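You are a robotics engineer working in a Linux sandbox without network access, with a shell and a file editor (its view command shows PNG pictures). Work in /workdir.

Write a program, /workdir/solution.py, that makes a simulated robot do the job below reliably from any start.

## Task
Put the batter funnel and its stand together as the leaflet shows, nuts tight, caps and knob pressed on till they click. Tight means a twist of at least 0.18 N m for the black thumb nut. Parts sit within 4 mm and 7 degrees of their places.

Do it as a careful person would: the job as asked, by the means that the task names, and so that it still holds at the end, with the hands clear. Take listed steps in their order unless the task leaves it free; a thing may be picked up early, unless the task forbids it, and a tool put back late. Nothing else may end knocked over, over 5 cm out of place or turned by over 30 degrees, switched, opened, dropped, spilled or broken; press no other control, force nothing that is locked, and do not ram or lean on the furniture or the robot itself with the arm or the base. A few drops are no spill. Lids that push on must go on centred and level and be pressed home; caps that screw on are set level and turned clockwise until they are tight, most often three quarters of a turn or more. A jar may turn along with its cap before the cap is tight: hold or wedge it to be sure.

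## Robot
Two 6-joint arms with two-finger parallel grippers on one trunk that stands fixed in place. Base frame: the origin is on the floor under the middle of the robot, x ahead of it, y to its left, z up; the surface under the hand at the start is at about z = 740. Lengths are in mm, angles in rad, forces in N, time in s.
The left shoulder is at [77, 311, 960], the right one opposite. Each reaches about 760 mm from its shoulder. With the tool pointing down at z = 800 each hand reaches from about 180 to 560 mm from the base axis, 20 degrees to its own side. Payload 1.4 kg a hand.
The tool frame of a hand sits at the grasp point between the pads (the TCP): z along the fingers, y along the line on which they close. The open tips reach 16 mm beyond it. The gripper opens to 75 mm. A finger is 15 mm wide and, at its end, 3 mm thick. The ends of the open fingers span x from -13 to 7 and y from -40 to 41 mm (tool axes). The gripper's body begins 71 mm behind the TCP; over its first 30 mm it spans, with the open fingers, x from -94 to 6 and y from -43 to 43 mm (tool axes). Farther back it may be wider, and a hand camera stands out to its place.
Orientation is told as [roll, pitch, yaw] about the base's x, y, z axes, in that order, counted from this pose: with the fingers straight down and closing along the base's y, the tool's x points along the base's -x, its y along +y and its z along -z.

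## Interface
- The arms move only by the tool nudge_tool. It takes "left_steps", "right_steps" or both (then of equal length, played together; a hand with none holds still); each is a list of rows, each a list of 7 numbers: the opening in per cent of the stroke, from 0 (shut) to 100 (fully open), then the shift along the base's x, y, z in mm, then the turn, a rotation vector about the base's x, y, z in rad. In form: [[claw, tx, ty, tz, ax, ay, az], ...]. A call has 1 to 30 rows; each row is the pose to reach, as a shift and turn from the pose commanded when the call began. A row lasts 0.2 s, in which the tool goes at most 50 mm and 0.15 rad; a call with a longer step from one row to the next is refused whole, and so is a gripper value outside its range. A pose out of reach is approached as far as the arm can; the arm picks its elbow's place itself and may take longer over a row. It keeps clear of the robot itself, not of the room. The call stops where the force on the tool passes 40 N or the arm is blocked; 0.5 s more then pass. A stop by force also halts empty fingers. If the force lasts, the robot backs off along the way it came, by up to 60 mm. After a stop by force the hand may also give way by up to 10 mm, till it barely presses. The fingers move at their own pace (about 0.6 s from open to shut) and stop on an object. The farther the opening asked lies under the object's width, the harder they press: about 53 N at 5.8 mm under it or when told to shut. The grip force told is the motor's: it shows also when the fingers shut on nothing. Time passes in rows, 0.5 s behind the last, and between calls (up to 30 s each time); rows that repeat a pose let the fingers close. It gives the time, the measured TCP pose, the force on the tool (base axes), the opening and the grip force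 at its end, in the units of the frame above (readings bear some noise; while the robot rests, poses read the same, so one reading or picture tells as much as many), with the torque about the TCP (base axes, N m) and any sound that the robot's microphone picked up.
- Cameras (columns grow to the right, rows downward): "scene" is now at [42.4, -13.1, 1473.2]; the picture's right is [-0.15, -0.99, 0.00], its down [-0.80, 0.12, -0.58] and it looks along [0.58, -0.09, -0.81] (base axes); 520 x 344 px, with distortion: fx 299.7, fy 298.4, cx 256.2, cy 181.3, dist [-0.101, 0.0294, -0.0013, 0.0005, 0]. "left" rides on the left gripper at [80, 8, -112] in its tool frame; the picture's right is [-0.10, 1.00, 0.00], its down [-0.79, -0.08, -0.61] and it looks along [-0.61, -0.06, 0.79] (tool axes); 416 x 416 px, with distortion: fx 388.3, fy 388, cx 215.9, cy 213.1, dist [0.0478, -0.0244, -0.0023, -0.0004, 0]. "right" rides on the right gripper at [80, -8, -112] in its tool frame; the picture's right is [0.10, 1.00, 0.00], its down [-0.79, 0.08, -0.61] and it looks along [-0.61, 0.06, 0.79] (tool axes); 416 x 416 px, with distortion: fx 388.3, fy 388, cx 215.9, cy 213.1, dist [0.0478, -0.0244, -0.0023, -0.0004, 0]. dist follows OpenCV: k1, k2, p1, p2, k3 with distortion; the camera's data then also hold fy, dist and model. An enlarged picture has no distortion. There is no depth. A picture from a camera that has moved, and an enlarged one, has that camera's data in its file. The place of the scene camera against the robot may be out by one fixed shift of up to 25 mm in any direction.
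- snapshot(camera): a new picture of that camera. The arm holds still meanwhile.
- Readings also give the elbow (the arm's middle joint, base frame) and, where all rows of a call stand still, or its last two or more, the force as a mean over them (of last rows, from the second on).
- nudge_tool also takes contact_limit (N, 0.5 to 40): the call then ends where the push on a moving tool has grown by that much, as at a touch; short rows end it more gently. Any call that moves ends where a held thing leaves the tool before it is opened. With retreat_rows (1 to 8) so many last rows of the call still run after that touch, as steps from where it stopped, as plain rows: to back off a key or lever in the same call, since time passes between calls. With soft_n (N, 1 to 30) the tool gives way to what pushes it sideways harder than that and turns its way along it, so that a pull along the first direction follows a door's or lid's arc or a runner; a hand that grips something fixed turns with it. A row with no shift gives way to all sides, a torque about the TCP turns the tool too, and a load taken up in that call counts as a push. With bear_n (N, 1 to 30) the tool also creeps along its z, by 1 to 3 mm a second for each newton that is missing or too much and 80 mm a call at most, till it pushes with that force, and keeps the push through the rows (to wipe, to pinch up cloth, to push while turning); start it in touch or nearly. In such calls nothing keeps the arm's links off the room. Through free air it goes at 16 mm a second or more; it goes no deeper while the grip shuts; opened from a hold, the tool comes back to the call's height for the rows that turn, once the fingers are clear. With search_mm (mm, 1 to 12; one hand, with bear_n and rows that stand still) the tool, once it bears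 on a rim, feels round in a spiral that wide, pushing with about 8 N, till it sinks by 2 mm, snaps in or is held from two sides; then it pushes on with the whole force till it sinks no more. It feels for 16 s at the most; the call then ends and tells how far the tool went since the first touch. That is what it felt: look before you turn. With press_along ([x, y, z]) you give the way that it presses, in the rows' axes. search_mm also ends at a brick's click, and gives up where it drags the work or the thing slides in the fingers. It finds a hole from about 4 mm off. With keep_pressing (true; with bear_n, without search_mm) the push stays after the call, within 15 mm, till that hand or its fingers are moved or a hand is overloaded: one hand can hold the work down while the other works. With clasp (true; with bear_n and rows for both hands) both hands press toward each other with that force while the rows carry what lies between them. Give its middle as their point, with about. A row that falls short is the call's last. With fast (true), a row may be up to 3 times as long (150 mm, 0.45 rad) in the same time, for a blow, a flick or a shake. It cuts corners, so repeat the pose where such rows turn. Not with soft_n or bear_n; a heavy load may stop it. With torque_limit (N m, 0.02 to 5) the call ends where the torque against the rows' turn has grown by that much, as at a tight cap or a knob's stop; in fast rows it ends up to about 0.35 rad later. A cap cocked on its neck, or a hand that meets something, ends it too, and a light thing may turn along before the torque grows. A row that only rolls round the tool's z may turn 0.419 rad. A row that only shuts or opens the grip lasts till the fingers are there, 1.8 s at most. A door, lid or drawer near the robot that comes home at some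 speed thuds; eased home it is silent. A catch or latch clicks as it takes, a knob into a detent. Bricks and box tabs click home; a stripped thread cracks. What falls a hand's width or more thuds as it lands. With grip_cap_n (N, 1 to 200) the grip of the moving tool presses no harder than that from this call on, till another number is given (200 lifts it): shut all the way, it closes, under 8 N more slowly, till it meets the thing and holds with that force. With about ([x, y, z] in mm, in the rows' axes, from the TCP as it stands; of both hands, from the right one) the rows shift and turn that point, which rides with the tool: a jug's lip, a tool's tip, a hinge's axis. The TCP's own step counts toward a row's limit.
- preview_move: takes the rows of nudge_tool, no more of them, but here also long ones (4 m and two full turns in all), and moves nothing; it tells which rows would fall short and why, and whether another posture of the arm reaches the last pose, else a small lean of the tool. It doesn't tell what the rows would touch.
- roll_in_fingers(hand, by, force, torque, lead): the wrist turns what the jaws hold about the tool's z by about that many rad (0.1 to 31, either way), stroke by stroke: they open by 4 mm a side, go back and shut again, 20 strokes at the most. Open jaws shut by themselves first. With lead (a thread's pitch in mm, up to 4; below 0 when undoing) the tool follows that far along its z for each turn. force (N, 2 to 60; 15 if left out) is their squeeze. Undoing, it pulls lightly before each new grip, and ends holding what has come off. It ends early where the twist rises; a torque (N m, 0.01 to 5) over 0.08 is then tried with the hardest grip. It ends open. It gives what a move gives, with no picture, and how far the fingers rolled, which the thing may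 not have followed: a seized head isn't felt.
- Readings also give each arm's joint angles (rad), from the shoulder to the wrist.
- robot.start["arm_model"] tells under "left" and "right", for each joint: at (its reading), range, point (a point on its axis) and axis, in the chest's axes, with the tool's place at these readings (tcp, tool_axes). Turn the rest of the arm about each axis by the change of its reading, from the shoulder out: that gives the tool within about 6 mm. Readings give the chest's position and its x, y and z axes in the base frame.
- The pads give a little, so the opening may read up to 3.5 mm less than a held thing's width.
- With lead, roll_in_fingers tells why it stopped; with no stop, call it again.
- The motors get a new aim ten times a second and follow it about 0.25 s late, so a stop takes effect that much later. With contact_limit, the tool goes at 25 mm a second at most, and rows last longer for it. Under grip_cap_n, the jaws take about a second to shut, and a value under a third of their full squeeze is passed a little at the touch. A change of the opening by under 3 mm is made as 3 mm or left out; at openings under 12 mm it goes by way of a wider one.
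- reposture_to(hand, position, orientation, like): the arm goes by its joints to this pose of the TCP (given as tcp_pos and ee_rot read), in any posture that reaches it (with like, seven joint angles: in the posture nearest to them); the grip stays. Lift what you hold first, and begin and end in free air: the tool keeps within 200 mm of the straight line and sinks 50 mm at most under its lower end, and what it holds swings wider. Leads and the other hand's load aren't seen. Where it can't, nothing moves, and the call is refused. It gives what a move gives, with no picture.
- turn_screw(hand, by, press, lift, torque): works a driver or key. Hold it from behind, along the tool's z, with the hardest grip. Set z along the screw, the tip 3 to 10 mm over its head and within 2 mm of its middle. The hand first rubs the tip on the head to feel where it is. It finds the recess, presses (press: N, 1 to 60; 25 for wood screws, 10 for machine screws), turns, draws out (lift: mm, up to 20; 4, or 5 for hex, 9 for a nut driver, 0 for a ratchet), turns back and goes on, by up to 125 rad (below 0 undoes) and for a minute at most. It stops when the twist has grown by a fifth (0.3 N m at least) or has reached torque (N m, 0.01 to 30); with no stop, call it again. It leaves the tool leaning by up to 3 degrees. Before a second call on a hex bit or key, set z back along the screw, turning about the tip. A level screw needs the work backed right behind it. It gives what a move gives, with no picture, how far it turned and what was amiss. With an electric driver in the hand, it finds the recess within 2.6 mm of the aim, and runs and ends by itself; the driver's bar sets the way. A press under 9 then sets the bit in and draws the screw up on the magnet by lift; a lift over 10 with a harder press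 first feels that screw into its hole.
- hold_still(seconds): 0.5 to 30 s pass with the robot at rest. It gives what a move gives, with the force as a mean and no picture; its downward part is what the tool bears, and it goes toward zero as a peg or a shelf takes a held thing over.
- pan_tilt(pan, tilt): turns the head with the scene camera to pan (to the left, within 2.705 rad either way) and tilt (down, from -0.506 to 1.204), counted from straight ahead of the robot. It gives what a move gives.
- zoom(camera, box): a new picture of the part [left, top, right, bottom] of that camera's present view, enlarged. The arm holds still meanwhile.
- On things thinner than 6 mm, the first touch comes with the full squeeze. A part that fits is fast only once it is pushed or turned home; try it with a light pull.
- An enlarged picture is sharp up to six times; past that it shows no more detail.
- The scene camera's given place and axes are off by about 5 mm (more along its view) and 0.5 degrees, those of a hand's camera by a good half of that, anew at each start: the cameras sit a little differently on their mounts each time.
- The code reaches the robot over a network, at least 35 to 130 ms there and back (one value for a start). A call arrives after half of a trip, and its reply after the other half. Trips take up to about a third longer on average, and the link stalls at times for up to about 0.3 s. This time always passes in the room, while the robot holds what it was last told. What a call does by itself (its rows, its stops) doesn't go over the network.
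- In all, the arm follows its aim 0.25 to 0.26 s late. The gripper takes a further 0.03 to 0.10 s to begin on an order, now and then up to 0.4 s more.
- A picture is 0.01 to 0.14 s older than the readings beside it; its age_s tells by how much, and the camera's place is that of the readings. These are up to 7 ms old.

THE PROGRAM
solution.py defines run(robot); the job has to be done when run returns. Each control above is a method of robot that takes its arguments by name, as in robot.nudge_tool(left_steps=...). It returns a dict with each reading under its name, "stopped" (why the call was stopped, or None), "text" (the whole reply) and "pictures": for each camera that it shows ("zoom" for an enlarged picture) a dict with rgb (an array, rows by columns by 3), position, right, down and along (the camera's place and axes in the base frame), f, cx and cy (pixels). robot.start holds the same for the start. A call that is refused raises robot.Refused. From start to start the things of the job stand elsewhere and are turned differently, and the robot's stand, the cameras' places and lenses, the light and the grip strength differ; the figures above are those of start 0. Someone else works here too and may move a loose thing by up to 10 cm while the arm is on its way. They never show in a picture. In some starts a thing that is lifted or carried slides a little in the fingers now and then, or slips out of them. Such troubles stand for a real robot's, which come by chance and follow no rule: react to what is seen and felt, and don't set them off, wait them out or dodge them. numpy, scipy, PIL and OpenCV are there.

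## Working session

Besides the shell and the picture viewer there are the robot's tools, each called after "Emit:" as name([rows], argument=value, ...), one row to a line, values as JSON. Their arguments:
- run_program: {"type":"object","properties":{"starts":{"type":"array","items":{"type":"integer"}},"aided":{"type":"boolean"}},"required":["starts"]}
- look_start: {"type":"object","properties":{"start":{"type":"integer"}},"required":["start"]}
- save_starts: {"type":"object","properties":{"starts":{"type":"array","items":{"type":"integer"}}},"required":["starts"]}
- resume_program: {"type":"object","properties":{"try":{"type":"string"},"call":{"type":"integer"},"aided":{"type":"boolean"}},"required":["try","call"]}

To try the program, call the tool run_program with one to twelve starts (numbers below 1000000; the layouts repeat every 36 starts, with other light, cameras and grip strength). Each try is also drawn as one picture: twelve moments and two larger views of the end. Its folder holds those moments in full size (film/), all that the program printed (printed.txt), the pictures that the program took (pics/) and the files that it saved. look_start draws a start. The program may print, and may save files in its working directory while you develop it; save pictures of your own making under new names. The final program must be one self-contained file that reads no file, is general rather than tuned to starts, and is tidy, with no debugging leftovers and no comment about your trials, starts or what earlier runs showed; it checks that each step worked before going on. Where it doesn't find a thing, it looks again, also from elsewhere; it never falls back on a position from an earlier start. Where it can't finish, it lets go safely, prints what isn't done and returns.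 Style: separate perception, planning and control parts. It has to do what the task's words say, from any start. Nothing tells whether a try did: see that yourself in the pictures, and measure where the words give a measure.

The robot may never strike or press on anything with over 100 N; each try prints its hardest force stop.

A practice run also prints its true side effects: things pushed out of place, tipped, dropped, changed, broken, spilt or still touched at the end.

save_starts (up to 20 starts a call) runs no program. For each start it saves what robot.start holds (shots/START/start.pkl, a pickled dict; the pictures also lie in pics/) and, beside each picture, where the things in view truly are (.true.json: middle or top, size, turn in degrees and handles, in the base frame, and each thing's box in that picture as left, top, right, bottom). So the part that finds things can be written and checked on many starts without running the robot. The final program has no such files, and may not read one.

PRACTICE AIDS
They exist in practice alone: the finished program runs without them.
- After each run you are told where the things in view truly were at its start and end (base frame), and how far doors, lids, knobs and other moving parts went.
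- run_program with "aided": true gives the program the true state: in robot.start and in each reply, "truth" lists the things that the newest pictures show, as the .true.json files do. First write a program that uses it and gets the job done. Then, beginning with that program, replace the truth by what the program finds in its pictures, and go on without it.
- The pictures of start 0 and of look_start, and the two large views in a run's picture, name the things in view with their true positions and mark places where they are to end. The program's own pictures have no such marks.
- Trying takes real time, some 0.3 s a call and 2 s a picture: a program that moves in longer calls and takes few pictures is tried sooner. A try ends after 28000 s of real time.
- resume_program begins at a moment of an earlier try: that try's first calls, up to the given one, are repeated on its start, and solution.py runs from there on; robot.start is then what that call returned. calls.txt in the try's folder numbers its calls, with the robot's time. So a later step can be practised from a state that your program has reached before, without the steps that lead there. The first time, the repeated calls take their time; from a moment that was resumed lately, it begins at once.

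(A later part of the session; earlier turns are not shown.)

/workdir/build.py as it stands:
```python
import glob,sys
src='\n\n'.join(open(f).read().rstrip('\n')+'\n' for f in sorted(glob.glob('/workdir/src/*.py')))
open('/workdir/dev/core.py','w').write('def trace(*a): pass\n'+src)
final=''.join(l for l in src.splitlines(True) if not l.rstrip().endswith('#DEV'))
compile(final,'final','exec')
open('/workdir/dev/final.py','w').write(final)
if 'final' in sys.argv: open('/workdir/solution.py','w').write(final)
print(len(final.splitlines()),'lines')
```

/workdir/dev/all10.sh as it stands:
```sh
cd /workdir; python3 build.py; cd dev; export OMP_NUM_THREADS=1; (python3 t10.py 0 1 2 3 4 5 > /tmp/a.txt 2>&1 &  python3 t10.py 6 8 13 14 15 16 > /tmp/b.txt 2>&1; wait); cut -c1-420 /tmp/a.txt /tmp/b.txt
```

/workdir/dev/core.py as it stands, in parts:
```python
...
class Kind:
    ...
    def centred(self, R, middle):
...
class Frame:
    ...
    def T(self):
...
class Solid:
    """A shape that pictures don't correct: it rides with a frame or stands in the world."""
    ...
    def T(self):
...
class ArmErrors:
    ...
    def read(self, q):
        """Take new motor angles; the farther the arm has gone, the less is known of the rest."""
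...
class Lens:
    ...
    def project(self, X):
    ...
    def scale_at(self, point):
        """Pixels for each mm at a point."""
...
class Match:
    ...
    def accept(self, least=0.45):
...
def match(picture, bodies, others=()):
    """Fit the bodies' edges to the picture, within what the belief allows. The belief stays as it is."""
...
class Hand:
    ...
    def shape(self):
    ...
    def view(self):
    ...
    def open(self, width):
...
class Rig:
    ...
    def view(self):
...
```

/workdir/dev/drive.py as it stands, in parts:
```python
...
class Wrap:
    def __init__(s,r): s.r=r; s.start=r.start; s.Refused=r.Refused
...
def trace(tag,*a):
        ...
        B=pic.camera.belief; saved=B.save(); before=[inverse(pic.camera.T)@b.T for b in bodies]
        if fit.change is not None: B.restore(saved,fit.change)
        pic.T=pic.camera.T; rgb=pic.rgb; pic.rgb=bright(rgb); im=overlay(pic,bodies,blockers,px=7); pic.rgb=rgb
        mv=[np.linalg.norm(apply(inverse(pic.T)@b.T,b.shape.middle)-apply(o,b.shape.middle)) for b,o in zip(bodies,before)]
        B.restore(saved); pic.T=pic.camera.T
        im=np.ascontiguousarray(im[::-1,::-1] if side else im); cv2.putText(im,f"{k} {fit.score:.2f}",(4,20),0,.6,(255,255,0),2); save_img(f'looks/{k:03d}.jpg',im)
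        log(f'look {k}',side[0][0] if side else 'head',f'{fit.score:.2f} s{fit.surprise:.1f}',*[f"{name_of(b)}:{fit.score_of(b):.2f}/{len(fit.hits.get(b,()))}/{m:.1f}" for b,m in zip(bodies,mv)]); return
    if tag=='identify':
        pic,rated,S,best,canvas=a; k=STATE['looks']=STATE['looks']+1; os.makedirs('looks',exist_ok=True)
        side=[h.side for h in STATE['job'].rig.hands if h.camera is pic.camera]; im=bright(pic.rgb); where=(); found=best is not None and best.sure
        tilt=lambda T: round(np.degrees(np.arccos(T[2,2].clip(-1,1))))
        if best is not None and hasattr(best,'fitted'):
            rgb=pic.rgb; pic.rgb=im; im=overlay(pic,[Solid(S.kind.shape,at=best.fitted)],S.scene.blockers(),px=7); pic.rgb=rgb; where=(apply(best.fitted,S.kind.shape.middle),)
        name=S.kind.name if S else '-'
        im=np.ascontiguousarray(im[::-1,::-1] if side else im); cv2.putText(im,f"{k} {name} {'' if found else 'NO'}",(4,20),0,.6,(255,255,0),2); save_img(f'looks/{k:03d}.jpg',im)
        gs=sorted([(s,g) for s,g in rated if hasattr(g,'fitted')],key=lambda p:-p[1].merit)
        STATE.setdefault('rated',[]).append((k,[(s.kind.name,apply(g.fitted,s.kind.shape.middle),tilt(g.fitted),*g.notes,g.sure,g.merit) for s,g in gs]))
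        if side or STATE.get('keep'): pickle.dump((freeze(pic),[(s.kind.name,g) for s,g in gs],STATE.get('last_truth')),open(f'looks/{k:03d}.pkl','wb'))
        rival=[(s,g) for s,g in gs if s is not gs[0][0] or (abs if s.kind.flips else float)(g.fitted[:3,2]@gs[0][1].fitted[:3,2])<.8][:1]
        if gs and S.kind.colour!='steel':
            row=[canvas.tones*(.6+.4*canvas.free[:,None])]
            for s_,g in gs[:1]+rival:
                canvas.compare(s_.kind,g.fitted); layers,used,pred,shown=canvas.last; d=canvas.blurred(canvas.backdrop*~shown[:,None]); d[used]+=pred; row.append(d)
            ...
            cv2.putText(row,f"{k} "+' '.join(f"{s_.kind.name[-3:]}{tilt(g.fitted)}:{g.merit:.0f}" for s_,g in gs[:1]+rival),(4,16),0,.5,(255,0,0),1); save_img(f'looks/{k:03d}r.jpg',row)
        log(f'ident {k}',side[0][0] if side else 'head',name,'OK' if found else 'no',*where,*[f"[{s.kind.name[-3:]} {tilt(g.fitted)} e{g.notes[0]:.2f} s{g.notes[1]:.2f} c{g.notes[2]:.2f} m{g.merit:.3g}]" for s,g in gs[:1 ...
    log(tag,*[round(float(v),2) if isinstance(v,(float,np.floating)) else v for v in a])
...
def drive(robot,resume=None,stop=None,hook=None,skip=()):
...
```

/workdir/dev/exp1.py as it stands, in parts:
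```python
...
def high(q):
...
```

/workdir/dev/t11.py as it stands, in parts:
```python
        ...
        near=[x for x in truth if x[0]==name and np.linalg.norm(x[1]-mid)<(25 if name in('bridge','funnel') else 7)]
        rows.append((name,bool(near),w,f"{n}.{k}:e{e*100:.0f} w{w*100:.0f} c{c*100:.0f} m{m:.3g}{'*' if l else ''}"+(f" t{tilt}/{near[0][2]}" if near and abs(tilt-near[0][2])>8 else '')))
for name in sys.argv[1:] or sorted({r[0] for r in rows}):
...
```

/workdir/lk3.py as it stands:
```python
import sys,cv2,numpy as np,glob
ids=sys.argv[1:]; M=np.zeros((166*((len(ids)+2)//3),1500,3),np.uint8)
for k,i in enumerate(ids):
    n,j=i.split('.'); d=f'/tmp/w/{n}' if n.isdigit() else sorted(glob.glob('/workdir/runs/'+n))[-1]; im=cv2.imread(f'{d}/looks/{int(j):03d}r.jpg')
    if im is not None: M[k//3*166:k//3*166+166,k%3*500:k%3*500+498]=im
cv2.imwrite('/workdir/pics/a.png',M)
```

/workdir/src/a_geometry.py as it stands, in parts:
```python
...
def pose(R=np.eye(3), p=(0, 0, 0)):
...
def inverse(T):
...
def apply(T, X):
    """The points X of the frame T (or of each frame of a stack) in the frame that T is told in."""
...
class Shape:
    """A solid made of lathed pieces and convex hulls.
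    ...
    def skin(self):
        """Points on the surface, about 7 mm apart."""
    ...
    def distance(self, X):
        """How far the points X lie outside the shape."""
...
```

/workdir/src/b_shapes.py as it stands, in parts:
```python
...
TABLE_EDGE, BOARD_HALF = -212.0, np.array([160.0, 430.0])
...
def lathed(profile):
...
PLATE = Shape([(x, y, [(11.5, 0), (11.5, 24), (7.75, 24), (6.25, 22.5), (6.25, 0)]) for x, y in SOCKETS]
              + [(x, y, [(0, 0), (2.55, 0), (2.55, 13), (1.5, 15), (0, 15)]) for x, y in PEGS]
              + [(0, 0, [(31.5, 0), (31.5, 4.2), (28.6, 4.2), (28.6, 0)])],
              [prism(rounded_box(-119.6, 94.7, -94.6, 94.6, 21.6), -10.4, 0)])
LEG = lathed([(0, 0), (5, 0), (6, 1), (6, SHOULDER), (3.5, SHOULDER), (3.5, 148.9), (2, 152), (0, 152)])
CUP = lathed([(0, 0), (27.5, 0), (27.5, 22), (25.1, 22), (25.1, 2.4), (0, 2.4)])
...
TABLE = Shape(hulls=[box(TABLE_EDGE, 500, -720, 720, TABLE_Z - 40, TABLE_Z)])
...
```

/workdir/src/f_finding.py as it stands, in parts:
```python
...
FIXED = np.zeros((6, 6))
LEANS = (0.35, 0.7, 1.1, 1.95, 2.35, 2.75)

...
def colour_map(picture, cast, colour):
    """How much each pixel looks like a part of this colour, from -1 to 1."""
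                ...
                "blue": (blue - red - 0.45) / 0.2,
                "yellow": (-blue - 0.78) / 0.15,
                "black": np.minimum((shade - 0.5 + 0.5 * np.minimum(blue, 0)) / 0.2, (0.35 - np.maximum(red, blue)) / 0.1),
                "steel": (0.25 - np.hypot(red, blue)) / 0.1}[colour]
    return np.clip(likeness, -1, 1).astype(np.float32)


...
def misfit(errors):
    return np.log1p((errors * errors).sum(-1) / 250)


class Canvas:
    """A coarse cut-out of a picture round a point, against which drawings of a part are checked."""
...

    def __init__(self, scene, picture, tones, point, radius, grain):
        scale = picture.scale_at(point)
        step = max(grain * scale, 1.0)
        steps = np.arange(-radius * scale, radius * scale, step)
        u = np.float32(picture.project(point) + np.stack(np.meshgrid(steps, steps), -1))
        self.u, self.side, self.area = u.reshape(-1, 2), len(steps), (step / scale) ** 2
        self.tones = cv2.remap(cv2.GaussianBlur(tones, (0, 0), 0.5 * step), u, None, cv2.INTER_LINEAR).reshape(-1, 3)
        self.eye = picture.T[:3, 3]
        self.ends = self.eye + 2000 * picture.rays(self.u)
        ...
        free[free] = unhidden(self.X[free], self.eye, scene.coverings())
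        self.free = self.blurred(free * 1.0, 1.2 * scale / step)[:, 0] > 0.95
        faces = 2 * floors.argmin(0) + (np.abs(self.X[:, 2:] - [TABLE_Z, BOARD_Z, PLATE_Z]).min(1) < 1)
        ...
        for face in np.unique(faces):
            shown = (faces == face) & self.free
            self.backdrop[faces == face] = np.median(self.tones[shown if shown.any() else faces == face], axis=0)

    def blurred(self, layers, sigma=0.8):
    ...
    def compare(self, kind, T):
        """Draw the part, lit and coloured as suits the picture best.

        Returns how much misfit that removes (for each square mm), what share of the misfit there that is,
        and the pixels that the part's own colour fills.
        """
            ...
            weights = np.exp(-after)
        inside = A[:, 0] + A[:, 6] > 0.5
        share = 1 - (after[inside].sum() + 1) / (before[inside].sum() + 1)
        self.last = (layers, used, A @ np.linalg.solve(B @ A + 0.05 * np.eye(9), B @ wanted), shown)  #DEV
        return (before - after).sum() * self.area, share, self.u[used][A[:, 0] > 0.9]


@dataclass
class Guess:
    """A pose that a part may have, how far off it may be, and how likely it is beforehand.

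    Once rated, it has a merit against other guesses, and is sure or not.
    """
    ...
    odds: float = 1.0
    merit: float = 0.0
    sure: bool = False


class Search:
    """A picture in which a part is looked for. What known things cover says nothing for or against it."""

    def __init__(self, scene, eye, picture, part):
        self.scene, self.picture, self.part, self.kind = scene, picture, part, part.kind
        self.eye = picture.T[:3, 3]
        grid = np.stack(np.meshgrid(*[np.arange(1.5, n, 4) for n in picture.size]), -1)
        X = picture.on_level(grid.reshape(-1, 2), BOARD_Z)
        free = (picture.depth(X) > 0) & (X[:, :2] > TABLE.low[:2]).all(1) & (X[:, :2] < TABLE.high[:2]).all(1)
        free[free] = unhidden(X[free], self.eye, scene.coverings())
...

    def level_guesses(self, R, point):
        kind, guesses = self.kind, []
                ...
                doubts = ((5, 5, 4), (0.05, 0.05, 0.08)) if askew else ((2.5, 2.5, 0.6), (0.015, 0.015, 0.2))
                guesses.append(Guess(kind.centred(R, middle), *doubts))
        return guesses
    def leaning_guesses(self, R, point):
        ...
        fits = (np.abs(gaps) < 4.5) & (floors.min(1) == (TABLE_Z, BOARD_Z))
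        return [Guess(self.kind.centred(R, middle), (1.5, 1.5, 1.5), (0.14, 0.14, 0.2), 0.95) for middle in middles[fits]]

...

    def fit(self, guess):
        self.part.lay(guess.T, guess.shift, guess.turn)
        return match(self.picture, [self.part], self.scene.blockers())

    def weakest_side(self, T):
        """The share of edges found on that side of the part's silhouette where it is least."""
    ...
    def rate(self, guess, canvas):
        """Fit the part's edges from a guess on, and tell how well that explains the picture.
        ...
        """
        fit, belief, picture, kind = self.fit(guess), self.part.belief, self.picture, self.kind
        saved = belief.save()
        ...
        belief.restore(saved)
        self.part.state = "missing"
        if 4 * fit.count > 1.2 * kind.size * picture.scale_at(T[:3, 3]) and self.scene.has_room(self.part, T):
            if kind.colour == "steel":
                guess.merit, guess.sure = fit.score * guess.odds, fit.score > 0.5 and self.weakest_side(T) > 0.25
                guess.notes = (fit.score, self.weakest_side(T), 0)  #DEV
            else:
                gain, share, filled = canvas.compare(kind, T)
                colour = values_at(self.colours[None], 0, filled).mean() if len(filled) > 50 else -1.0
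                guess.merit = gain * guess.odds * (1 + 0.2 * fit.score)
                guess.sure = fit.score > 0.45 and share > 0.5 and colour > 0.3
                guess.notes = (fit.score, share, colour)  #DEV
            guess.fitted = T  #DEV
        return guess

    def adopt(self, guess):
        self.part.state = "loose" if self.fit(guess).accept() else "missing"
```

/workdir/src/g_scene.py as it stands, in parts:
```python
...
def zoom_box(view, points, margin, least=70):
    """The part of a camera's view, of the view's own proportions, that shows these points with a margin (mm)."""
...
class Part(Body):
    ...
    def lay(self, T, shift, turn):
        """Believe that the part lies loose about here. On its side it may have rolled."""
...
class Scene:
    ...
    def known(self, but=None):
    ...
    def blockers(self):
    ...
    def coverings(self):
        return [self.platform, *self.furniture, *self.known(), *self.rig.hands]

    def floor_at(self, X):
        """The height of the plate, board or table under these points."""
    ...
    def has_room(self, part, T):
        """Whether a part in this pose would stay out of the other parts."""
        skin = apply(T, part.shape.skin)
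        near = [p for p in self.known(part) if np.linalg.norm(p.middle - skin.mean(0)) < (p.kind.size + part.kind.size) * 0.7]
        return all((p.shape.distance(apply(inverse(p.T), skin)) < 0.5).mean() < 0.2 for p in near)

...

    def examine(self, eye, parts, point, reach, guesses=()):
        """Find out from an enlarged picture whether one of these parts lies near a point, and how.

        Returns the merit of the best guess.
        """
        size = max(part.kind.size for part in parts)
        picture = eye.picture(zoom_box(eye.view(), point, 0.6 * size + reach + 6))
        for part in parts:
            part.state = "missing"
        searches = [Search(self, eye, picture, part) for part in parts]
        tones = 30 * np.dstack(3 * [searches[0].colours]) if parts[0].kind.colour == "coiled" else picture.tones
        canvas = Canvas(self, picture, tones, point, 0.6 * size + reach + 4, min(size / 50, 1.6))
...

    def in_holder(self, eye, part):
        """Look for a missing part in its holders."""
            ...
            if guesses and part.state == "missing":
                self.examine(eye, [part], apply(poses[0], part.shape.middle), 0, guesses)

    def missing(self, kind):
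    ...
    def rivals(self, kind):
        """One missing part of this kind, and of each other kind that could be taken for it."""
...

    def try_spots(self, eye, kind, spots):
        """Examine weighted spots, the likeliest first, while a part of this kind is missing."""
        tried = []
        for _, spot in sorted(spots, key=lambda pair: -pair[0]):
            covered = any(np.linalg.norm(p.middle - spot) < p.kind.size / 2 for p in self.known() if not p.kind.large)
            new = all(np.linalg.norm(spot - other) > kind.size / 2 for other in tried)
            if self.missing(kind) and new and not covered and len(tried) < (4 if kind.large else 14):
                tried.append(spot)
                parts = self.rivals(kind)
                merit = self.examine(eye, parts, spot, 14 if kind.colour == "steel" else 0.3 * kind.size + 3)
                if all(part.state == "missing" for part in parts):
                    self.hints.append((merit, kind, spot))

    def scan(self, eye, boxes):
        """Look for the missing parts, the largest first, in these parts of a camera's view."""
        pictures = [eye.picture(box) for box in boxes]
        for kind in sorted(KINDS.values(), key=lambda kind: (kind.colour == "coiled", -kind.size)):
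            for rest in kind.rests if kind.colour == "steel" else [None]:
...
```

View /workdir/pics/a.png

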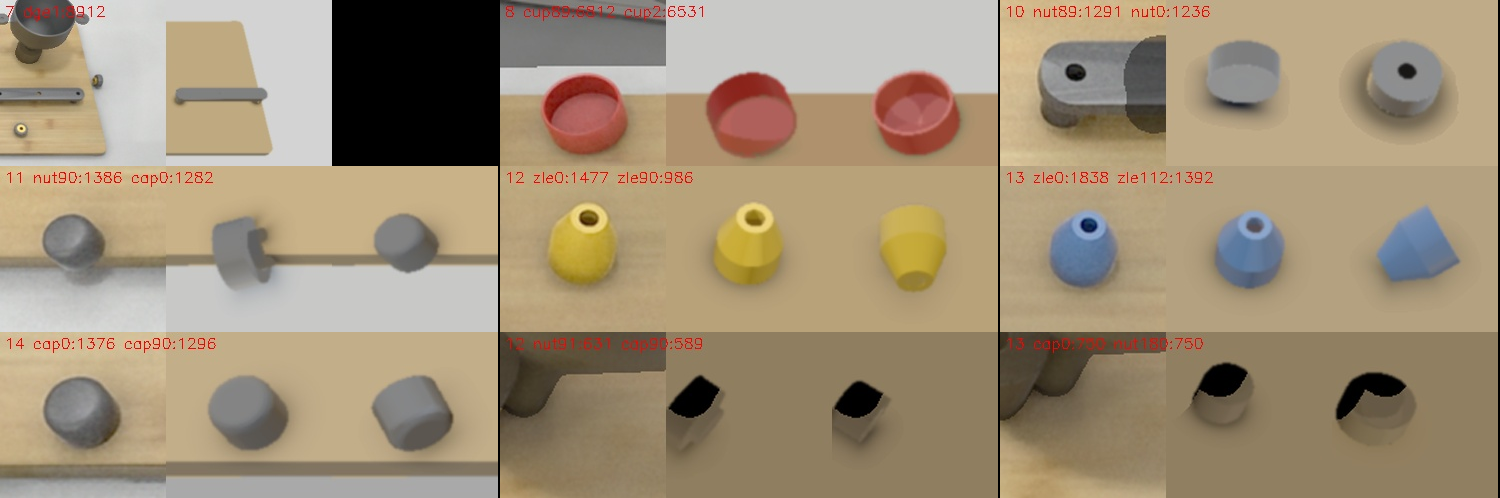

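```bash
cd /workdir; python3 - <<'E'
s=open('src/f_finding.py').read()
s=s.replace("errors).sum(-1) / 250)","errors).sum(-1) / 150)")
s=s.replace("def __init__(self, scene, picture, tones, point, radius, grain):\n        scale = picture.scale_at(point)\n        step = max(grain * scale, 1.0)","def __init__(self, scene, picture, cast, kind, point, radius):\n        scale = picture.scale_at(point)\n        step = max(min(kind.size / 50, 1.6) * scale, 1.0)")
s=s.replace("""        self.tones = cv2.remap(cv2.GaussianBlur(tones, (0, 0), 0.5 * step), u, None, cv2.INTER_LINEAR).reshape(-1, 3)
""","""        layers = np.dstack([picture.tones, colour_map(picture, cast, kind.colour), colour_map(picture, cast, "brass")])
        layers = cv2.GaussianBlur(layers, (0, 0), 0.5 * step)[tuple(np.clip(np.rint(self.u), 0, picture.size - 1).astype(int).T[::-1])]
        self.colour, self.brass = layers[:, 3], layers[:, 4]
        self.tones = 25 * layers[:, [3, 3, 3]] if kind.colour == "coiled" else layers[:, :3]
""")
s=s.replace("""        u = np.float32(picture.project(point) + np.stack(np.meshgrid(steps, steps), -1))
        self.u, self.side, self.area = u.reshape(-1, 2), len(steps), (step / scale) ** 2
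""","""        self.u = picture.project(point) + np.stack(np.meshgrid(steps, steps), -1).reshape(-1, 2)
        self.side, self.grain = len(steps), step / scale
""")
s=s.replace("self.blurred(free * 1.0, 1.2 * scale / step)","self.blurred(free, 1.2 / self.grain)")
s=s.replace("shown = (faces == face) & self.free\n","shown = (faces == face) & self.free & (self.colour < 0)\n")
s=s.replace('''what share of the misfit there that is,
        and the pixels that the part's own colour fills.''','''and how well the part's colours lie inside
        its silhouette and not outside (from -1 to 1).''')
a=s.index("        inside = A[:, 0] + A[:, 6] > 0.5"); b=s.index("@dataclass\nclass Guess")
s=s[:a]+'''        self.last = (layers, used, A @ np.linalg.solve(B @ A + 0.05 * np.eye(9), B @ wanted), shown)  #DEV
        cover = self.blurred(np.isfinite(depth), 1.3 / self.grain)[:, 0]
        inside, beside = self.free & shown & (cover > 0.7), self.free & (cover > 0.03) & (cover < 0.2)
        suits = np.where(layers[:, 6] > 0.5, self.brass, self.colour)[inside].sum() / (inside.sum() + 30)
        self.notes = (suits, self.colour[beside].sum() / (beside.sum() + 30))  #DEV
        return (before - after).sum() * self.grain ** 2, (suits - self.colour[beside].sum() / (beside.sum() + 30)) / 2


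'''+s[b:]
s=s.replace('''                "yellow": (-blue - 0.78) / 0.15,
''','''                "yellow": (-blue - 0.78) / 0.15,
                "brass": (-blue - 0.3) / 0.15,
''')
a=s.index("                gain, share, filled = canvas"); b=s.index("            guess.fitted = T")
s=s[:a]+'''                gain, colour = canvas.compare(kind, T)
                guess.merit = gain / kind.size ** 2 * guess.odds * (1 + 0.4 * fit.score) * (1 + 0.3 * colour)
                guess.sure = fit.score > 0.4 and colour > 0.45
                guess.notes = (fit.score, colour, gain / kind.size ** 2)  #DEV
'''+s[b:]
s=s.replace("guess.merit = gain / kind.size ** 2 * guess.odds","guess.merit = gain * guess.odds")
s=s.replace("guess.merit, guess.sure = fit.score * guess.odds, fit.score > 0.5 and self.weakest_side(T) > 0.25","guess.merit = fit.score * guess.odds\n                guess.sure = fit.score > 0.8 or fit.score > 0.5 and self.weakest_side(T) > 0.25")
s=s.replace("def level_guesses(self, R, point):","def level_guesses(self, R, point):").replace("guesses.append(Guess(kind.centred(R, middle), *doubts))","guesses.append(Guess(kind.centred(R, middle), *doubts, 1.0 if R[2, 2] > 0.9 else 0.96))")
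s=s.replace("(0.14, 0.14, 0.2), 0.95)","(0.14, 0.14, 0.2), 0.93)")
open('src/f_finding.py','w').write(s)

s=open('src/g_scene.py').read()
a=s.index('    def examine('); b=s.index('    def in_holder')
s=s[:a]+'''    def examine(self, eye, parts, point, reach, guesses=()):
        """The best guess, from an enlarged picture, of how one of these missing parts lies near a point."""
        radius = 0.6 * max(part.kind.size for part in parts) + reach + 4
        picture = eye.picture(zoom_box(eye.view(), point, radius))
        canvas = Canvas(self, picture, eye.cast, parts[0].kind, point, radius)
        rated = [search.rate(guess, canvas) for search in [Search(self, eye, picture, part) for part in parts]
                 for guess in [*guesses, *(search.guesses(point, reach) if reach else [])]]
        trace('identify', picture, rated, canvas)  #DEV
        return max(rated, key=lambda guess: guess.merit, default=Guess(pose(p=point), 0, 0))

'''+s[b:]
s=s.replace("self.examine(eye, [part], apply(poses[0], part.shape.middle), 0, guesses)","self.examine(eye, [part], apply(poses[0], part.shape.middle), 0, guesses).adopt()")
a=s.index('    def try_spots('); b=s.index('    def scan(')
s=s[:a]+'''    def try_spots(self, eye, kind, spots):
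        """Examine the likeliest of these weighted spots for missing parts of a kind, and take the best guesses."""
        tried, guesses = [], []
        for _, spot in sorted(spots, key=lambda pair: -pair[0]):
            wanted = sum(p.kind is kind and p.state == "missing" for p in self.parts)
            enough = sum(g.sure and g.search.kind is kind for g in guesses) >= wanted and len(tried) > wanted
            if not enough and len(tried) < (4 if kind.large else 12) and all(
                    np.linalg.norm(spot - other) > min(kind.size / 2, 40) for other in tried):
                tried.append(spot)
                guesses.append(self.examine(eye, self.rivals(kind), spot, 14 if kind.colour == "steel" else 0.3 * kind.size + 3))
        for guess, spot in sorted(zip(guesses, tried), key=lambda pair: -pair[0].merit):
            if not guess.adopt():
                self.hints.append((guess.merit, kind, spot))

'''+s[b:]
open('src/g_scene.py','w').write(s)

s=open('src/f_finding.py').read()
s=s.replace('''    merit: float = 0.0
    sure: bool = False

''','''    merit: float = 0.0
    sure: bool = False
    search: object = None

    def adopt(self):
        """If the guess is sure, and there is room and a part left for it, believe that the part lies so."""
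        search = self.search
        part = self.sure and search.scene.missing(search.kind)
        if part and search.scene.has_room(part, self.T):
            part.state = "loose" if search.fit(self, part).accept(0.35) else "missing"
        return bool(part) and part.state == "loose"

''')
s=s.replace('''    def fit(self, guess):
        self.part.lay(guess.T, guess.shift, guess.turn)
        return match(self.picture, [self.part], self.scene.blockers())''','''    def fit(self, guess, part):
        part.lay(guess.T, guess.shift, guess.turn)
        return match(self.picture, [part], self.scene.blockers())''')
s=s.replace("fit, belief, picture, kind = self.fit(guess), self.part.belief","fit, belief, picture, kind = self.fit(guess, self.part), self.part.belief")
s=s.replace('''        self.part.state = "missing"
        if 4 *''','''        self.part.state, guess.search = "missing", self
        if 4 *''')
s=s[:s.index("\n    def adopt(self, guess)")]
open('src/f_finding.py','w').write(s)

s=open('dev/drive.py').read()
s=s.replace("pic,rated,S,best,canvas=a;","pic,rated,canvas=a; rated=[(g.search,g) for g in rated]; S,best=max(rated,key=lambda p:p[1].merit,default=(None,None));")
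s=s.replace("[(s.kind.name,g) for s,g in gs]","[(s.kind.name,g.fitted,g.merit) for s,g in gs]")
s=s.replace("s{g.notes[1]:.2f} c{g.notes[2]:.2f} m{g.merit:.3g}","c{g.notes[1]:.2f} g{g.notes[2]:.2f} m{g.merit:.4g}")
open('dev/drive.py','w').write(s)
s=open('dev/t11.py').read()
s=s.replace("w{w*100:.0f} c{c*100:.0f} m{m:.3g}","c{w*100:.0f} g{c:.1f}")
open('dev/t11.py','w').write(s)
E
bash dev/all10.sh; cd dev; python3 t11.py spring cap "thumb nut" bridge "drip cup" "carrier ring" "wide nozzle" "narrow nozzle"
```

```text
2223 lines
0 62s 29 looks thumb nut [  47.2 -338.4  759. ] err [159.2  44.6   0. ] tilt 0/0; MISSING thumb nut
1 62s 33 looks 
2 38s 29 looks cap [-50.4 -53.1 773. ] err [ -44.4 -248.1   14. ] tilt 180/0; thumb nut [-158.3  299.9  752.6] err [-43.3 569.9  -6.4] tilt 90/0
3 53s 27 looks thumb nut [-159.7 -160.9  747. ] err [-44.7 109.1 -12. ] tilt 179/0
4 40s 30 looks cap [-184.8  268.6  747. ] err [ 1.2 -0.4 -0. ] tilt 0/180; cap [-52.7  53.  773. ] err [100.3 -57.   14. ] tilt 180/0
5 46s 27 looks 
6 45s 24 looks cap [-194.6  239.4  747. ] err [ 1.4  0.4 -0. ] tilt 0/180
8 50s 25 looks bridge [-123.8 -353.2  765.4] err [-1.8  3.8  5.4] tilt 2/5
13 55s 29 looks MISSING thumb nut
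14 43s 23 looks narrow nozzle [-199.4   82.2  751. ] err [-2.4 -0.8  2. ] tilt 90/113
15 38s 21 looks MISSING wide nozzle; MISSING narrow nozzle; cap [ 136.6 -703.5  748.9] err [ 278.6 -757.5  -10.1] tilt 90/0; MISSING spring
16 56s 35 looks MISSING cap
spring 11 TRUE 4.30:e60 c78 g1.4* | 0.29:e58 c80 g1.5* | 1.33:e64 c80 g1.2* | 6.24:e67 c82 g2.2* | 8.25:e72 c82 g1.4* | 14.23:e73 c83 g1.4*
    1 FALSE 13.29:e67 c34 g0.7
cap 36 TRUE 4.19:e71 c35 g4.6 | 16.16:e78 c37 g4.7 | 16.23:e78 c37 g4.4 | 4.12:e71 c39 g5.5 | 6.14:e63 c46 g5.8* | 0.14:e97 c61 g3.0*
    48 FALSE 2.28:e74 c73 g1.8* | 4.29:e45 c70 g3.2* | 15.20:e58 c48 g3.3* | 16.28:e19 c39 g1.4 | 16.32:e11 c33 g1.2 | 1.30:e36 c33 g1.1 | 1.28:e34 c33 g1.5
thumb nut 19 TRUE 2.15:e70 c59 g3.6* | 6.16:e60 c60 g2.5* | 5.20:e64 c65 g2.5* | 4.15:e59 c71 g2.4* | 5.24:e58 c72 g2.8* | 14.20:e59 c73 g2.8*
    37 FALSE 3.22:e52 c61 g2.1* | 2.12:e70 c55 g2.5* | 0.16:e42 c47 g1.8* | 5.15:e18 c44 g2.5 | 1.21:e37 c44 g1.1 | 0.22:e21 c44 g1.0 | 13.24:e69 c41 g0.9
bridge 13 TRUE 14.8:e87 c52 g0.5* | 3.9:e92 c52 g0.5* | 16.8:e79 c53 g0.5* | 2.8:e93 c55 g0.5* | 4.8:e78 c55 g0.5* | 8.8:e93 c55 g0.5*
    12 FALSE 3.8:e56 c37 g0.3 | 2.7:e59 c34 g0.3 | 13.7:e30 c27 g0.3 | 1.7:e31 c21 g0.4 | 6.7:e36 c16 g0.4 | 8.7:e33 c15 g0.3 | 16.7:e24 c15 g0.4
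drip cup 13 TRUE 3.12:e88 c86 g2.5* | 2.9:e62 c90 g2.4* | 4.9:e61 c90 g2.5* | 5.11:e79 c90 g3.2* | 0.11:e63 c91 g2.3* | 15.11:e58 c91 g2.5*
    11 FALSE 16.12:e32 c42 g0.5 | 0.12:e25 c36 g0.7 | 1.12:e30 c35 g0.7 | 4.10:e42 c30 g0.5 | 5.12:e28 c27 g0.4 | 13.12:e28 c26 g0.4 | 8.12:e37 c26 g0.5
carrier ring 12 TRUE 3.4:e73 c77 g0.5* | 0.4:e75 c78 g0.5* | 15.4:e76 c78 g0.5* | 14.4:e74 c79 g0.5* | 13.4:e74 c79 g0.5* | 5.4:e75 c79 g0.5*
    0 FALSE 
wide nozzle 11 TRUE 13.26:e97 c61 g1.8* | 1.24:e95 c71 g1.9* | 3.25:e97 c77 g1.1* | 5.25:e85 c83 g3.1* | 16.21:e95 c86 g2.7* | 8.23:e82 c87 g2.3*
    3 FALSE 2.17:e68 c26 g1.5 | 0.27:e46 c26 g2.5 | 3.24:e42 c20 g1.4
narrow nozzle 11 TRUE 6.23:e94 c74 g3.2* | 8.24:e94 c80 g2.6* | 1.25:e96 c82 g3.9* | 5.26:e88 c82 g2.6* | 3.26:e89 c83 g3.5* | 13.27:e95 c83 g3.6*
    0 FALSE 
```

```bash
cd /workdir; grep -h "\-184.8 \|\-194.6 " /tmp/w/{4,6}/log.txt | cut -d' ' -f3- | cut -c1-150;  grep -h "narrow" /tmp/w/14/log.txt | cut -d' ' -f3- | cut -c1-150; grep -h "nut\|cap" /tmp/w/13/log.txt | cut -d' ' -f3- | cut -c1-150 | head -6; python3 lk3.py 4.12 6.14 16.16 4.19 14.22 3.22 0.16 2.12 13.14 13.15 13.16 13.17
```

```text
ident 14 head cap OK [-184.8  268.6  747. ] [cap 0 e0.86 c0.86 g3.80 m2085] [cap 180 e0.65 c0.83 g4.22 m2069]
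ident 18 head cap OK [-194.6  239.4  747. ] [cap 0 e0.86 c0.88 g3.75 m2068] [cap 180 e0.65 c0.84 g4.12 m2016]
ident 22 head narrow nozzle OK [-199.4   82.2  751. ] [zle 90 e0.62 c0.89 g3.41 m2621] [zle 1 e0.51 c0.77 g2.77 m2079]
ident 14 head cap OK [-152.7   19.8  759. ] [cap 0 e1.00 c0.68 g2.82 m1540] [cap 90 e0.64 c0.63 g2.77 m1284]
ident 15 head cap OK [-169.6  125.3  747. ] [cap 0 e1.00 c0.61 g4.78 m2566] [cap 90 e0.66 c0.54 g4.67 m2131]
ident 16 head cap OK [141.7 171.9 759. ] [cap 0 e1.00 c0.91 g4.11 m2374] [cap 90 e0.85 c0.91 g3.86 m2044]
ident 17 head thumb nut no [  49.1 -340.5  758.6] [nut 0 e0.35 c0.14 g2.69 m2031] [nut 90 e0.46 c0.51 g1.58 m1317]
ident 18 head thumb nut OK [-133.9 -405.2  759.1] [nut 0 e0.61 c0.74 g2.75 m2652] [nut 180 e0.70 c0.81 g2.61 m2526]
ident 19 head thumb nut no [-161.3  -23.6  752.6] [nut 91 e0.43 c0.02 g1.56 m1120] [cap 90 e0.64 c0.05 g2.44 m964.6]grep: warning: stray \ before -
```

View /workdir/pics/a.png

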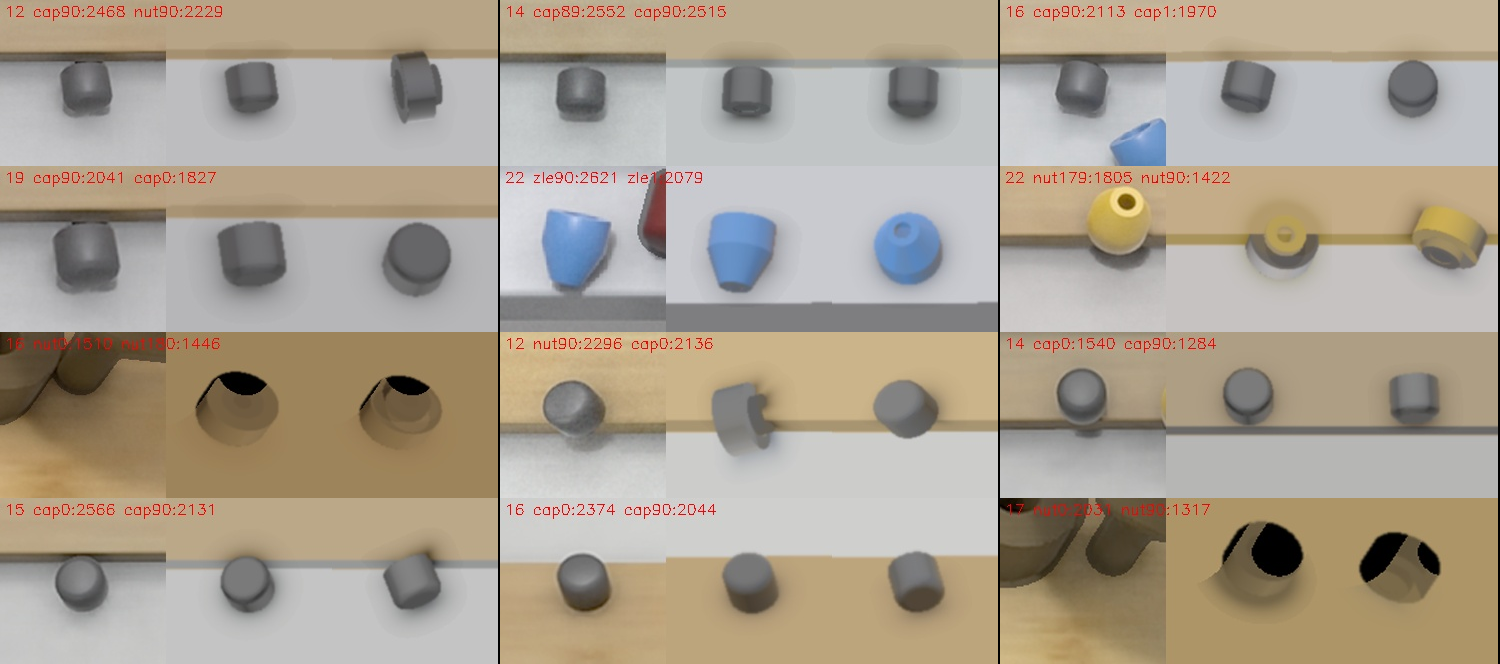

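```bash
cd /workdir; python3 - <<'E'
s=open('src/f_finding.py').read()
s=s.replace('"brass": (-blue - 0.3) / 0.15','"brass": (-blue - 0.52) / 0.15')
s=s.replace("(shade - 0.5 + 0.5 * np.minimum(blue, 0)) / 0.2","(shade - 0.5 + 1.5 * np.minimum(blue + 0.1, 0)) / 0.2")
s=s.replace('''        cover = self.blurred(np.isfinite(depth), 1.3 / self.grain)[:, 0]
        inside, beside = self.free & shown & (cover > 0.7), self.free & (cover > 0.03) & (cover < 0.2)
''','''        cover = self.blurred(np.isfinite(depth), 2.5 / self.grain)[:, 0]
        inside, beside = self.free & shown & (cover > 0.55), self.free & (cover > 0.02) & (cover < 0.15)
''')
s=s.replace("(1 + 0.4 * fit.score)","(1 + 0.2 * fit.score)")
s=s.replace("(X[:, :2] > TABLE.low[:2]).all(1) & (X[:, :2] < TABLE.high[:2]).all(1)","(X[:, 0] > TABLE_EDGE) & (np.abs(X[:, :2]) < SEARCHED).all(1)")
s=s.replace("LEANS = (","SEARCHED = (400.0, 640.0)\nLEANS = (")
s=s.replace("        self.notes = (suits, self.colour[beside].sum() / (beside.sum() + 30))  #DEV\n","")
open('src/f_finding.py','w').write(s)
s=open('src/g_scene.py').read()
s=s.replace("return [self.platform, *self.furniture, *self.known(), *self.rig.hands]","return [self.platform, Solid(SOCKETS_AND_PEGS, self.plate), *self.furniture, *self.known(), *self.rig.hands]")
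s=s.replace('''        """Whether a part in this pose would stay out of the other parts."""''','''        """Whether a part in this pose would stay out of the board, the plate and the other parts."""''')
s=s.replace("        return all((p.shape.distance(apply(inverse(p.T), skin)) < 0.5).mean() < 0.2 for p in near)","""        sunk = self.floor_at(skin + 2 * np.sign(skin)) - skin[:, 2] > 3
        return sunk.mean() < 0.06 and all((p.shape.distance(apply(inverse(p.T), skin)) < 0.5).mean() < 0.2 for p in near)""")
s=s.replace('''key=lambda kind: (kind.colour == "coiled", -kind.size)):''','''key=lambda kind: (not kind.large, kind.colour in ("black", "coiled"), -kind.size)):''')
s=s.replace('''key=lambda kind: (not kind.large, kind.colour in ("black", "coiled"), -kind.size)):''','''key=lambda kind: (not kind.large, COLOURS.index(kind.colour), -kind.size)):''')
s=s.replace("the largest first, in these","the most striking first, in these")
open('src/g_scene.py','w').write(s)
s=open('src/f_finding.py').read()
s=s.replace("SEARCHED = (",'COLOURS = ("steel", "red", "yellow", "blue", "black", "coiled")\nSEARCHED = (')
open('src/f_finding.py','w').write(s)
s=open('src/b_shapes.py').read()
s=s.replace("LEG = lathed(","SOCKETS_AND_PEGS = Shape(PLATE.lathes[:5])\nLEG = lathed(")
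open('src/b_shapes.py','w').write(s)
E
bash dev/all10.sh; cd dev; python3 t11.py spring cap "thumb nut" bridge
```

```text
2227 lines
0 52s 28 looks bridge [ -47.7 -307.3  770. ] err [-2.7  2.7  5. ] tilt 1/0
1 48s 28 looks bridge [ -39.8 -372.1  765. ] err [-2.8  3.9  5. ] tilt 5/5
2 39s 26 looks 
3 46s 27 looks 
4 28s 21 looks 
5 34s 23 looks 
6 42s 24 looks 
8 40s 23 looks bridge [-123.2 -354.3  763.7] err [-1.2  2.7  3.7] tilt 3/5
13 41s 25 looks 
14 34s 22 looks narrow nozzle [-199.4   82.2  751. ] err [-2.4 -0.8  2. ] tilt 90/113
15 46s 33 looks MISSING wide nozzle; MISSING narrow nozzle; MISSING cap; MISSING spring
16 40s 24 looks 
spring 11 TRUE 1.28:e62 c82 g1.2* | 4.21:e60 c84 g1.4* | 14.22:e73 c85 g1.4* | 3.27:e54 c86 g1.3* | 0.28:e58 c87 g1.5* | 5.23:e65 c88 g1.5*
    0 FALSE 
cap 35 TRUE 0.17:e97 c61 g2.9* | 5.18:e87 c64 g2.9* | 6.17:e59 c64 g5.8* | 1.25:e78 c65 g4.4* | 4.15:e69 c69 g5.5* | 13.17:e100 c69 g2.9*
    35 FALSE 15.28:e40 c45 g1.2 | 6.21:e68 c36 g2.8 | 15.22:e49 c35 g5.9 | 15.32:e34 c35 g0.4 | 3.22:e31 c33 g1.6 | 0.21:e29 c27 g1.5 | 1.19:e38 c26 g1.8
thumb nut 24 TRUE 6.18:e60 c56 g2.5* | 5.20:e64 c67 g2.5* | 2.18:e71 c69 g3.6* | 4.18:e57 c70 g2.4* | 8.21:e63 c82 g4.2* | 2.25:e69 c82 g2.8*
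    9 FALSE 6.22:e39 c39 g2.1 | 3.21:e43 c25 g0.9 | 1.20:e69 c18 g0.7 | 16.21:e42 c17 g0.9 | 2.20:e70 c13 g0.6 | 2.21:e74 c11 g0.6 | 15.19:e37 c10 g4.7
bridge 22 TRUE 14.9:e88 c62 g0.5* | 5.10:e77 c63 g0.5* | 5.9:e77 c63 g0.5* | 14.10:e84 c64 g0.5* | 16.9:e79 c66 g0.5* | 16.10:e77 c68 g0.4*
    2 FALSE 2.7:e59 c56 g0.3* | 3.9:e54 c49 g0.3*
```

```bash
cd /workdir
ls runs | tail -18 | tr '\n' ' '; ls runs/019_start11 runs/018_start11; cat runs/018_start11/solution.py 2>/dev/null | head -70; grep -i "stop\|stroke" runs/019_start11/log.txt | head -20 | cut -c1-260
```

```text
015_start11 015_start2 016_start11 017_start11 018_start11 019_start11 020_start0 020_start1 020_start13 020_start14 020_start15 020_start16 020_start2 020_start3 020_start4 020_start5 020_start6 020_start8 runs/018_start11:
calls.txt
ck
film
film.png
follow.pkl
log.txt
looks
pics
printed.txt
solution.py

runs/019_start11:
calls.txt
film
film.png
follow.pkl
log.txt
pics
printed.txt
solution.py
import sys
sys.path.insert(0,'/workdir/dev')
from drive import *
def tr(): return [(t['centre'],t['yaw'],t['tilt']) for t in STATE['last_truth'] if ('nut' in t['name'] or 'carrier' in t['name']) and t['centre'][2]>900]
def hook(job):
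    place=PLACES[15]; hand=job.rig.hands[1]; helper=job.rig.hands[0]; part=hand.load; grips=grips_for(part.kind)
    job.let_go(hand,part); part.hand_over(job.fitted['carrier ring'],part.play(.5,.01))
    stops=0
    for n in range(24):
        r=job.reach(hand,part,grips,part.T,10); g=2*36+17+4; arc=r.arc(g)
        if n==0: job.go(hand,hand.tool.joints_for(way_out(arc[0])[2]))
        hand.slide([moved(arc[0],3*EZ)]); hand.steer(arc[0],PAD,25,1.2,2); hand.shut(15)
        try: hand.follow([hand.tool.joints_for(moved(between(a,b,s),-2*EZ)) for a,b in zip(arc,arc[1:]) for s in (.5,1)],False,torque_limit=.12)
        except Trouble as e: stops+=1
        rep=job.rig.reply; lag=hand.aim-hand.tool.q; J=jacobian(hand.tool.q,PAD); W=np.linalg.solve(J.T*[1e-3,1e-3,1e-3,1,1,1],JOINT_STIFFNESS*lag)
        msg=(len(arc),hand.width,rep['right_ft_torque'],rep['right_wrist_force'],lag*1e3)
        hand.open(39); part.loosen(part.play([.3,.3,1],.003))
        job.scene.look(helper,[part,job.fitted['bridge'],job.fitted['carrier ring']],part.middle,30).accept()
        log('h',job.height(part,place),tr(),*msg)
        if stops>1: break
        k=np.argmax([(T[:3,:3]*hand.T[:3,:3]).sum() for T in arc]); hand.slide([moved(T,3*EZ) for T in arc[k::-1]],30)
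    checkpoint(job,'nut2')
def run(robot): drive(robot,resume='016_start11/ck/0333_nut1.pkl',hook=hook)
[473 650s] STOPPED stopped in row 4 (right hand): the torque grew by the amount asked; the commanded pose is now the measured one
[480 655s] STOPPED stopped in row 5 (right hand): the torque grew by the amount asked; the commanded pose is now the measured one
[487 661s] STOPPED stopped in row 15 (right hand): the torque grew by the amount asked; the commanded pose is now the measured one
[493 670s] STOPPED stopped in row 18 (right hand): the torque grew by the amount asked; the commanded pose is now the measured one
[499 681s] STOPPED stopped in row 30 (right hand): the torque grew by the amount asked; the commanded pose is now the measured one
[505 696s] STOPPED stopped in row 12 (right hand): the torque grew by the amount asked; the commanded pose is now the measured one
```

```bash
cd /workdir; cat runs/019_start11/solution.py; grep -v STOPPED runs/019_start11/log.txt | cut -c1-330; tail -5 runs/018_start11/log.txt | cut -c1-260
```

```text
import sys
sys.path.insert(0,'/workdir/dev')
from drive import *
def tr(): return [(t['centre'],t['yaw']) for t in STATE['last_truth'] if ('nut' in t['name'] or 'carrier' in t['name']) and t['centre'][2]>900 or 'plate' in t['name']]
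def hook(job):
    place=PLACES[15]; hand=job.rig.hands[1]; helper=job.rig.hands[0]; part=[p for p in job.scene.parts if p.kind.name=='thumb nut'][1]; grips=grips_for(part.kind)
    part.value=pose(p=place.at)
    for lim in (.2,.2,.3,.3,.45,.45,.7,1.0,1.5):
        r=job.reach(hand,part,grips,part.T,10); g=2*36+17+4; arc=r.arc(g)[2:6]
        hand.slide([moved(arc[0],3*EZ)]); hand.steer(arc[0],PAD,25,1.2,2); hand.shut(50); q0=hand.T; t0=job.rig.reply['right_ft_torque']
        try: hand.follow([hand.tool.joints_for(between(a,b,s)) for a,b in zip(arc,arc[1:]) for s in np.arange(1,11)/10],False,torque_limit=lim)
        except Trouble as e: pass
        rep=job.rig.reply; msg=(lim,np.degrees(rotvec(hand.T[:3,:3]@q0[:3,:3].T)),t0,rep['right_ft_torque'],rep['right_wrist_force'],[l for l in rep['text'].splitlines() if 'heard' in l])
        job.rig.picture(); held=tr(); hand.open(39); job.rig.picture()
        log('T',held,tr(),*msg)
def run(robot): drive(robot,resume='018_start11/ck/0468_nut2.pkl',hook=hook)
[471 649s] steer right [ 0.3 -0.3  0.2 10.7 -0.4 -1.7] 1
[476 653s] T [([495.0, -29.0, 926.0], -93.0), ([482.0, -105.0, 945.0], -39.0)] [([495.0, -30.0, 926.0], -93.0), ([482.0, -106.0, 945.0], -39.0)] 0.2 [-0.   0.1 -2.2] [0.03, -0.07, 0.0] [0.04, -0.04, 0.07] [-1.4, 0.0, 0.7] []
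[478 654s] steer right [-0.   0.8  0.3  4.5 -7.2  3.5] 1
[483 658s] T [([494.0, -31.0, 926.0], -95.0), ([480.0, -106.0, 945.0], -42.0)] [([494.0, -31.0, 926.0], -94.0), ([481.0, -107.0, 945.0], -41.0)] 0.2 [ 0.1 -0.1 -3.8] [0.0, -0.01, -0.05] [-0.06, 0.11, 0.12] [-0.2, -0.9, 0.1] []
[485 660s] steer right [-0.9  0.3  0.3  3.6 -5.1 -2.2] 1
[490 668s] T [([493.0, -31.0, 926.0], -95.0), ([477.0, -106.0, 945.0], -58.0)] [([493.0, -30.0, 925.0], -90.0), ([485.0, -106.0, 945.0], -53.0)] 0.3 [ -0.1  -0.3 -17.9] [0.0, -0.11, -0.01] [0.1, 0.08, 0.13] [-1.2, -0.5, -1.2] []
[491 669s] steer right [ 0.4  0.5 -2.   2.5 -4.2 12. ] 0
[496 678s] T [([494.0, -31.0, 926.0], -95.0), ([479.0, -105.0, 945.0], -68.0)] [([495.0, -32.0, 926.0], -93.0), ([482.0, -107.0, 945.0], -66.0)] 0.3 [ -0.4   0.2 -22.2] [0.0, -0.04, -0.04] [0.06, 0.15, 0.13] [-0.4, -1.5, 0.2] []
[497 680s] steer right [-0.2  0.  -1.1  6.7  1.1  6.8] 0
[502 692s] T [([493.0, -31.0, 926.0], -95.0), ([478.0, -106.0, 945.0], -83.0)] [([494.0, -30.0, 925.0], -90.0), ([485.0, -106.0, 945.0], -79.0)] 0.45 [ -0.4   0.2 -39.3] [-0.07, -0.07, -0.01] [0.07, 0.07, 0.06] [-0.1, -0.5, -1.0] []
[503 695s] steer right [ 0.6 -0.7 -0.6  1.5 -7.8 13.7] 0
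[508 702s] T [([493.0, -31.0, 926.0], -96.0), ([477.0, -106.0, 945.0], -85.0)] [([494.0, -30.0, 925.0], -90.0), ([485.0, -106.0, 945.0], -80.0)] 0.45 [  0.3  -0.4 -11.1] [-0.05, -0.02, -0.03] [0.09, 0.15, 0.23] [0.6, -0.9, -0.6] []
[509 703s] steer right [-0.9  0.2 -0.1  6.2 -3.5 19. ] 0
[514 714s] T [([494.0, -31.0, 926.0], -96.0), ([478.0, -106.0, 945.0], -94.0)] [([494.0, -30.0, 925.0], -90.0), ([485.0, -106.0, 945.0], -89.0)] 0.7 [ -0.1  -0.1 -42. ] [-0.02, -0.01, -0.02] [0.03, -0.05, 0.31] [-1.9, -2.7, -0.4] []
[516 717s] steer right [ 0.3  0.5 -0.1  3.6 -9.4 -5.5] 1
[521 729s] T [([494.0, -31.0, 926.0], -96.0), ([478.0, -106.0, 945.0], -98.0)] [([494.0, -30.0, 925.0], -90.0), ([485.0, -106.0, 945.0], -92.0)] 1.0 [ -0.8  -0.4 -43.1] [-0.01, 0.01, -0.01] [0.05, 0.0, 0.42] [-3.4, -2.3, 0.2] []
[523 733s] steer right [ -1.    0.2  -0.3   5.5  -2.1 -10. ] 1
[528 742s] T [([494.0, -31.0, 926.0], -96.0), ([477.0, -106.0, 945.0], -100.0)] [([494.0, -30.0, 925.0], -90.0), ([486.0, -106.0, 945.0], -93.0)] 1.5 [ -0.5   0.1 -43. ] [0.02, 0.02, -0.03] [0.05, 0.0, 0.48] [-1.9, -2.5, -2.6] []
[464 642s] steer right [ 0.6 -0.2 -1.4  5.6  8.3  1.4] 1
[466 644s] STOPPED stopped in row 3 (right hand): the torque grew by the amount asked; the commanded pose is now the measured one
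[468 646s] look 100 l 0.56 s2.1 thumb nut:0.63/283/0.4 bridge:0.50/327/0.1 carrier ring:0.00/0/0.1
[468 646s] h 1.8504663870407967 [([494.0, -30.0, 925.0], -90.0, 0), ([484.0, -106.0, 945.0], -35.0, 0)] 9 24.3 [0.05, 0.02, -0.05] [-3.8, -1.1, -0.2] [0. 0. 0. 0. 0. 0.]
[468 646s] CHECKPOINT nut2 real 633 cpu 4
```

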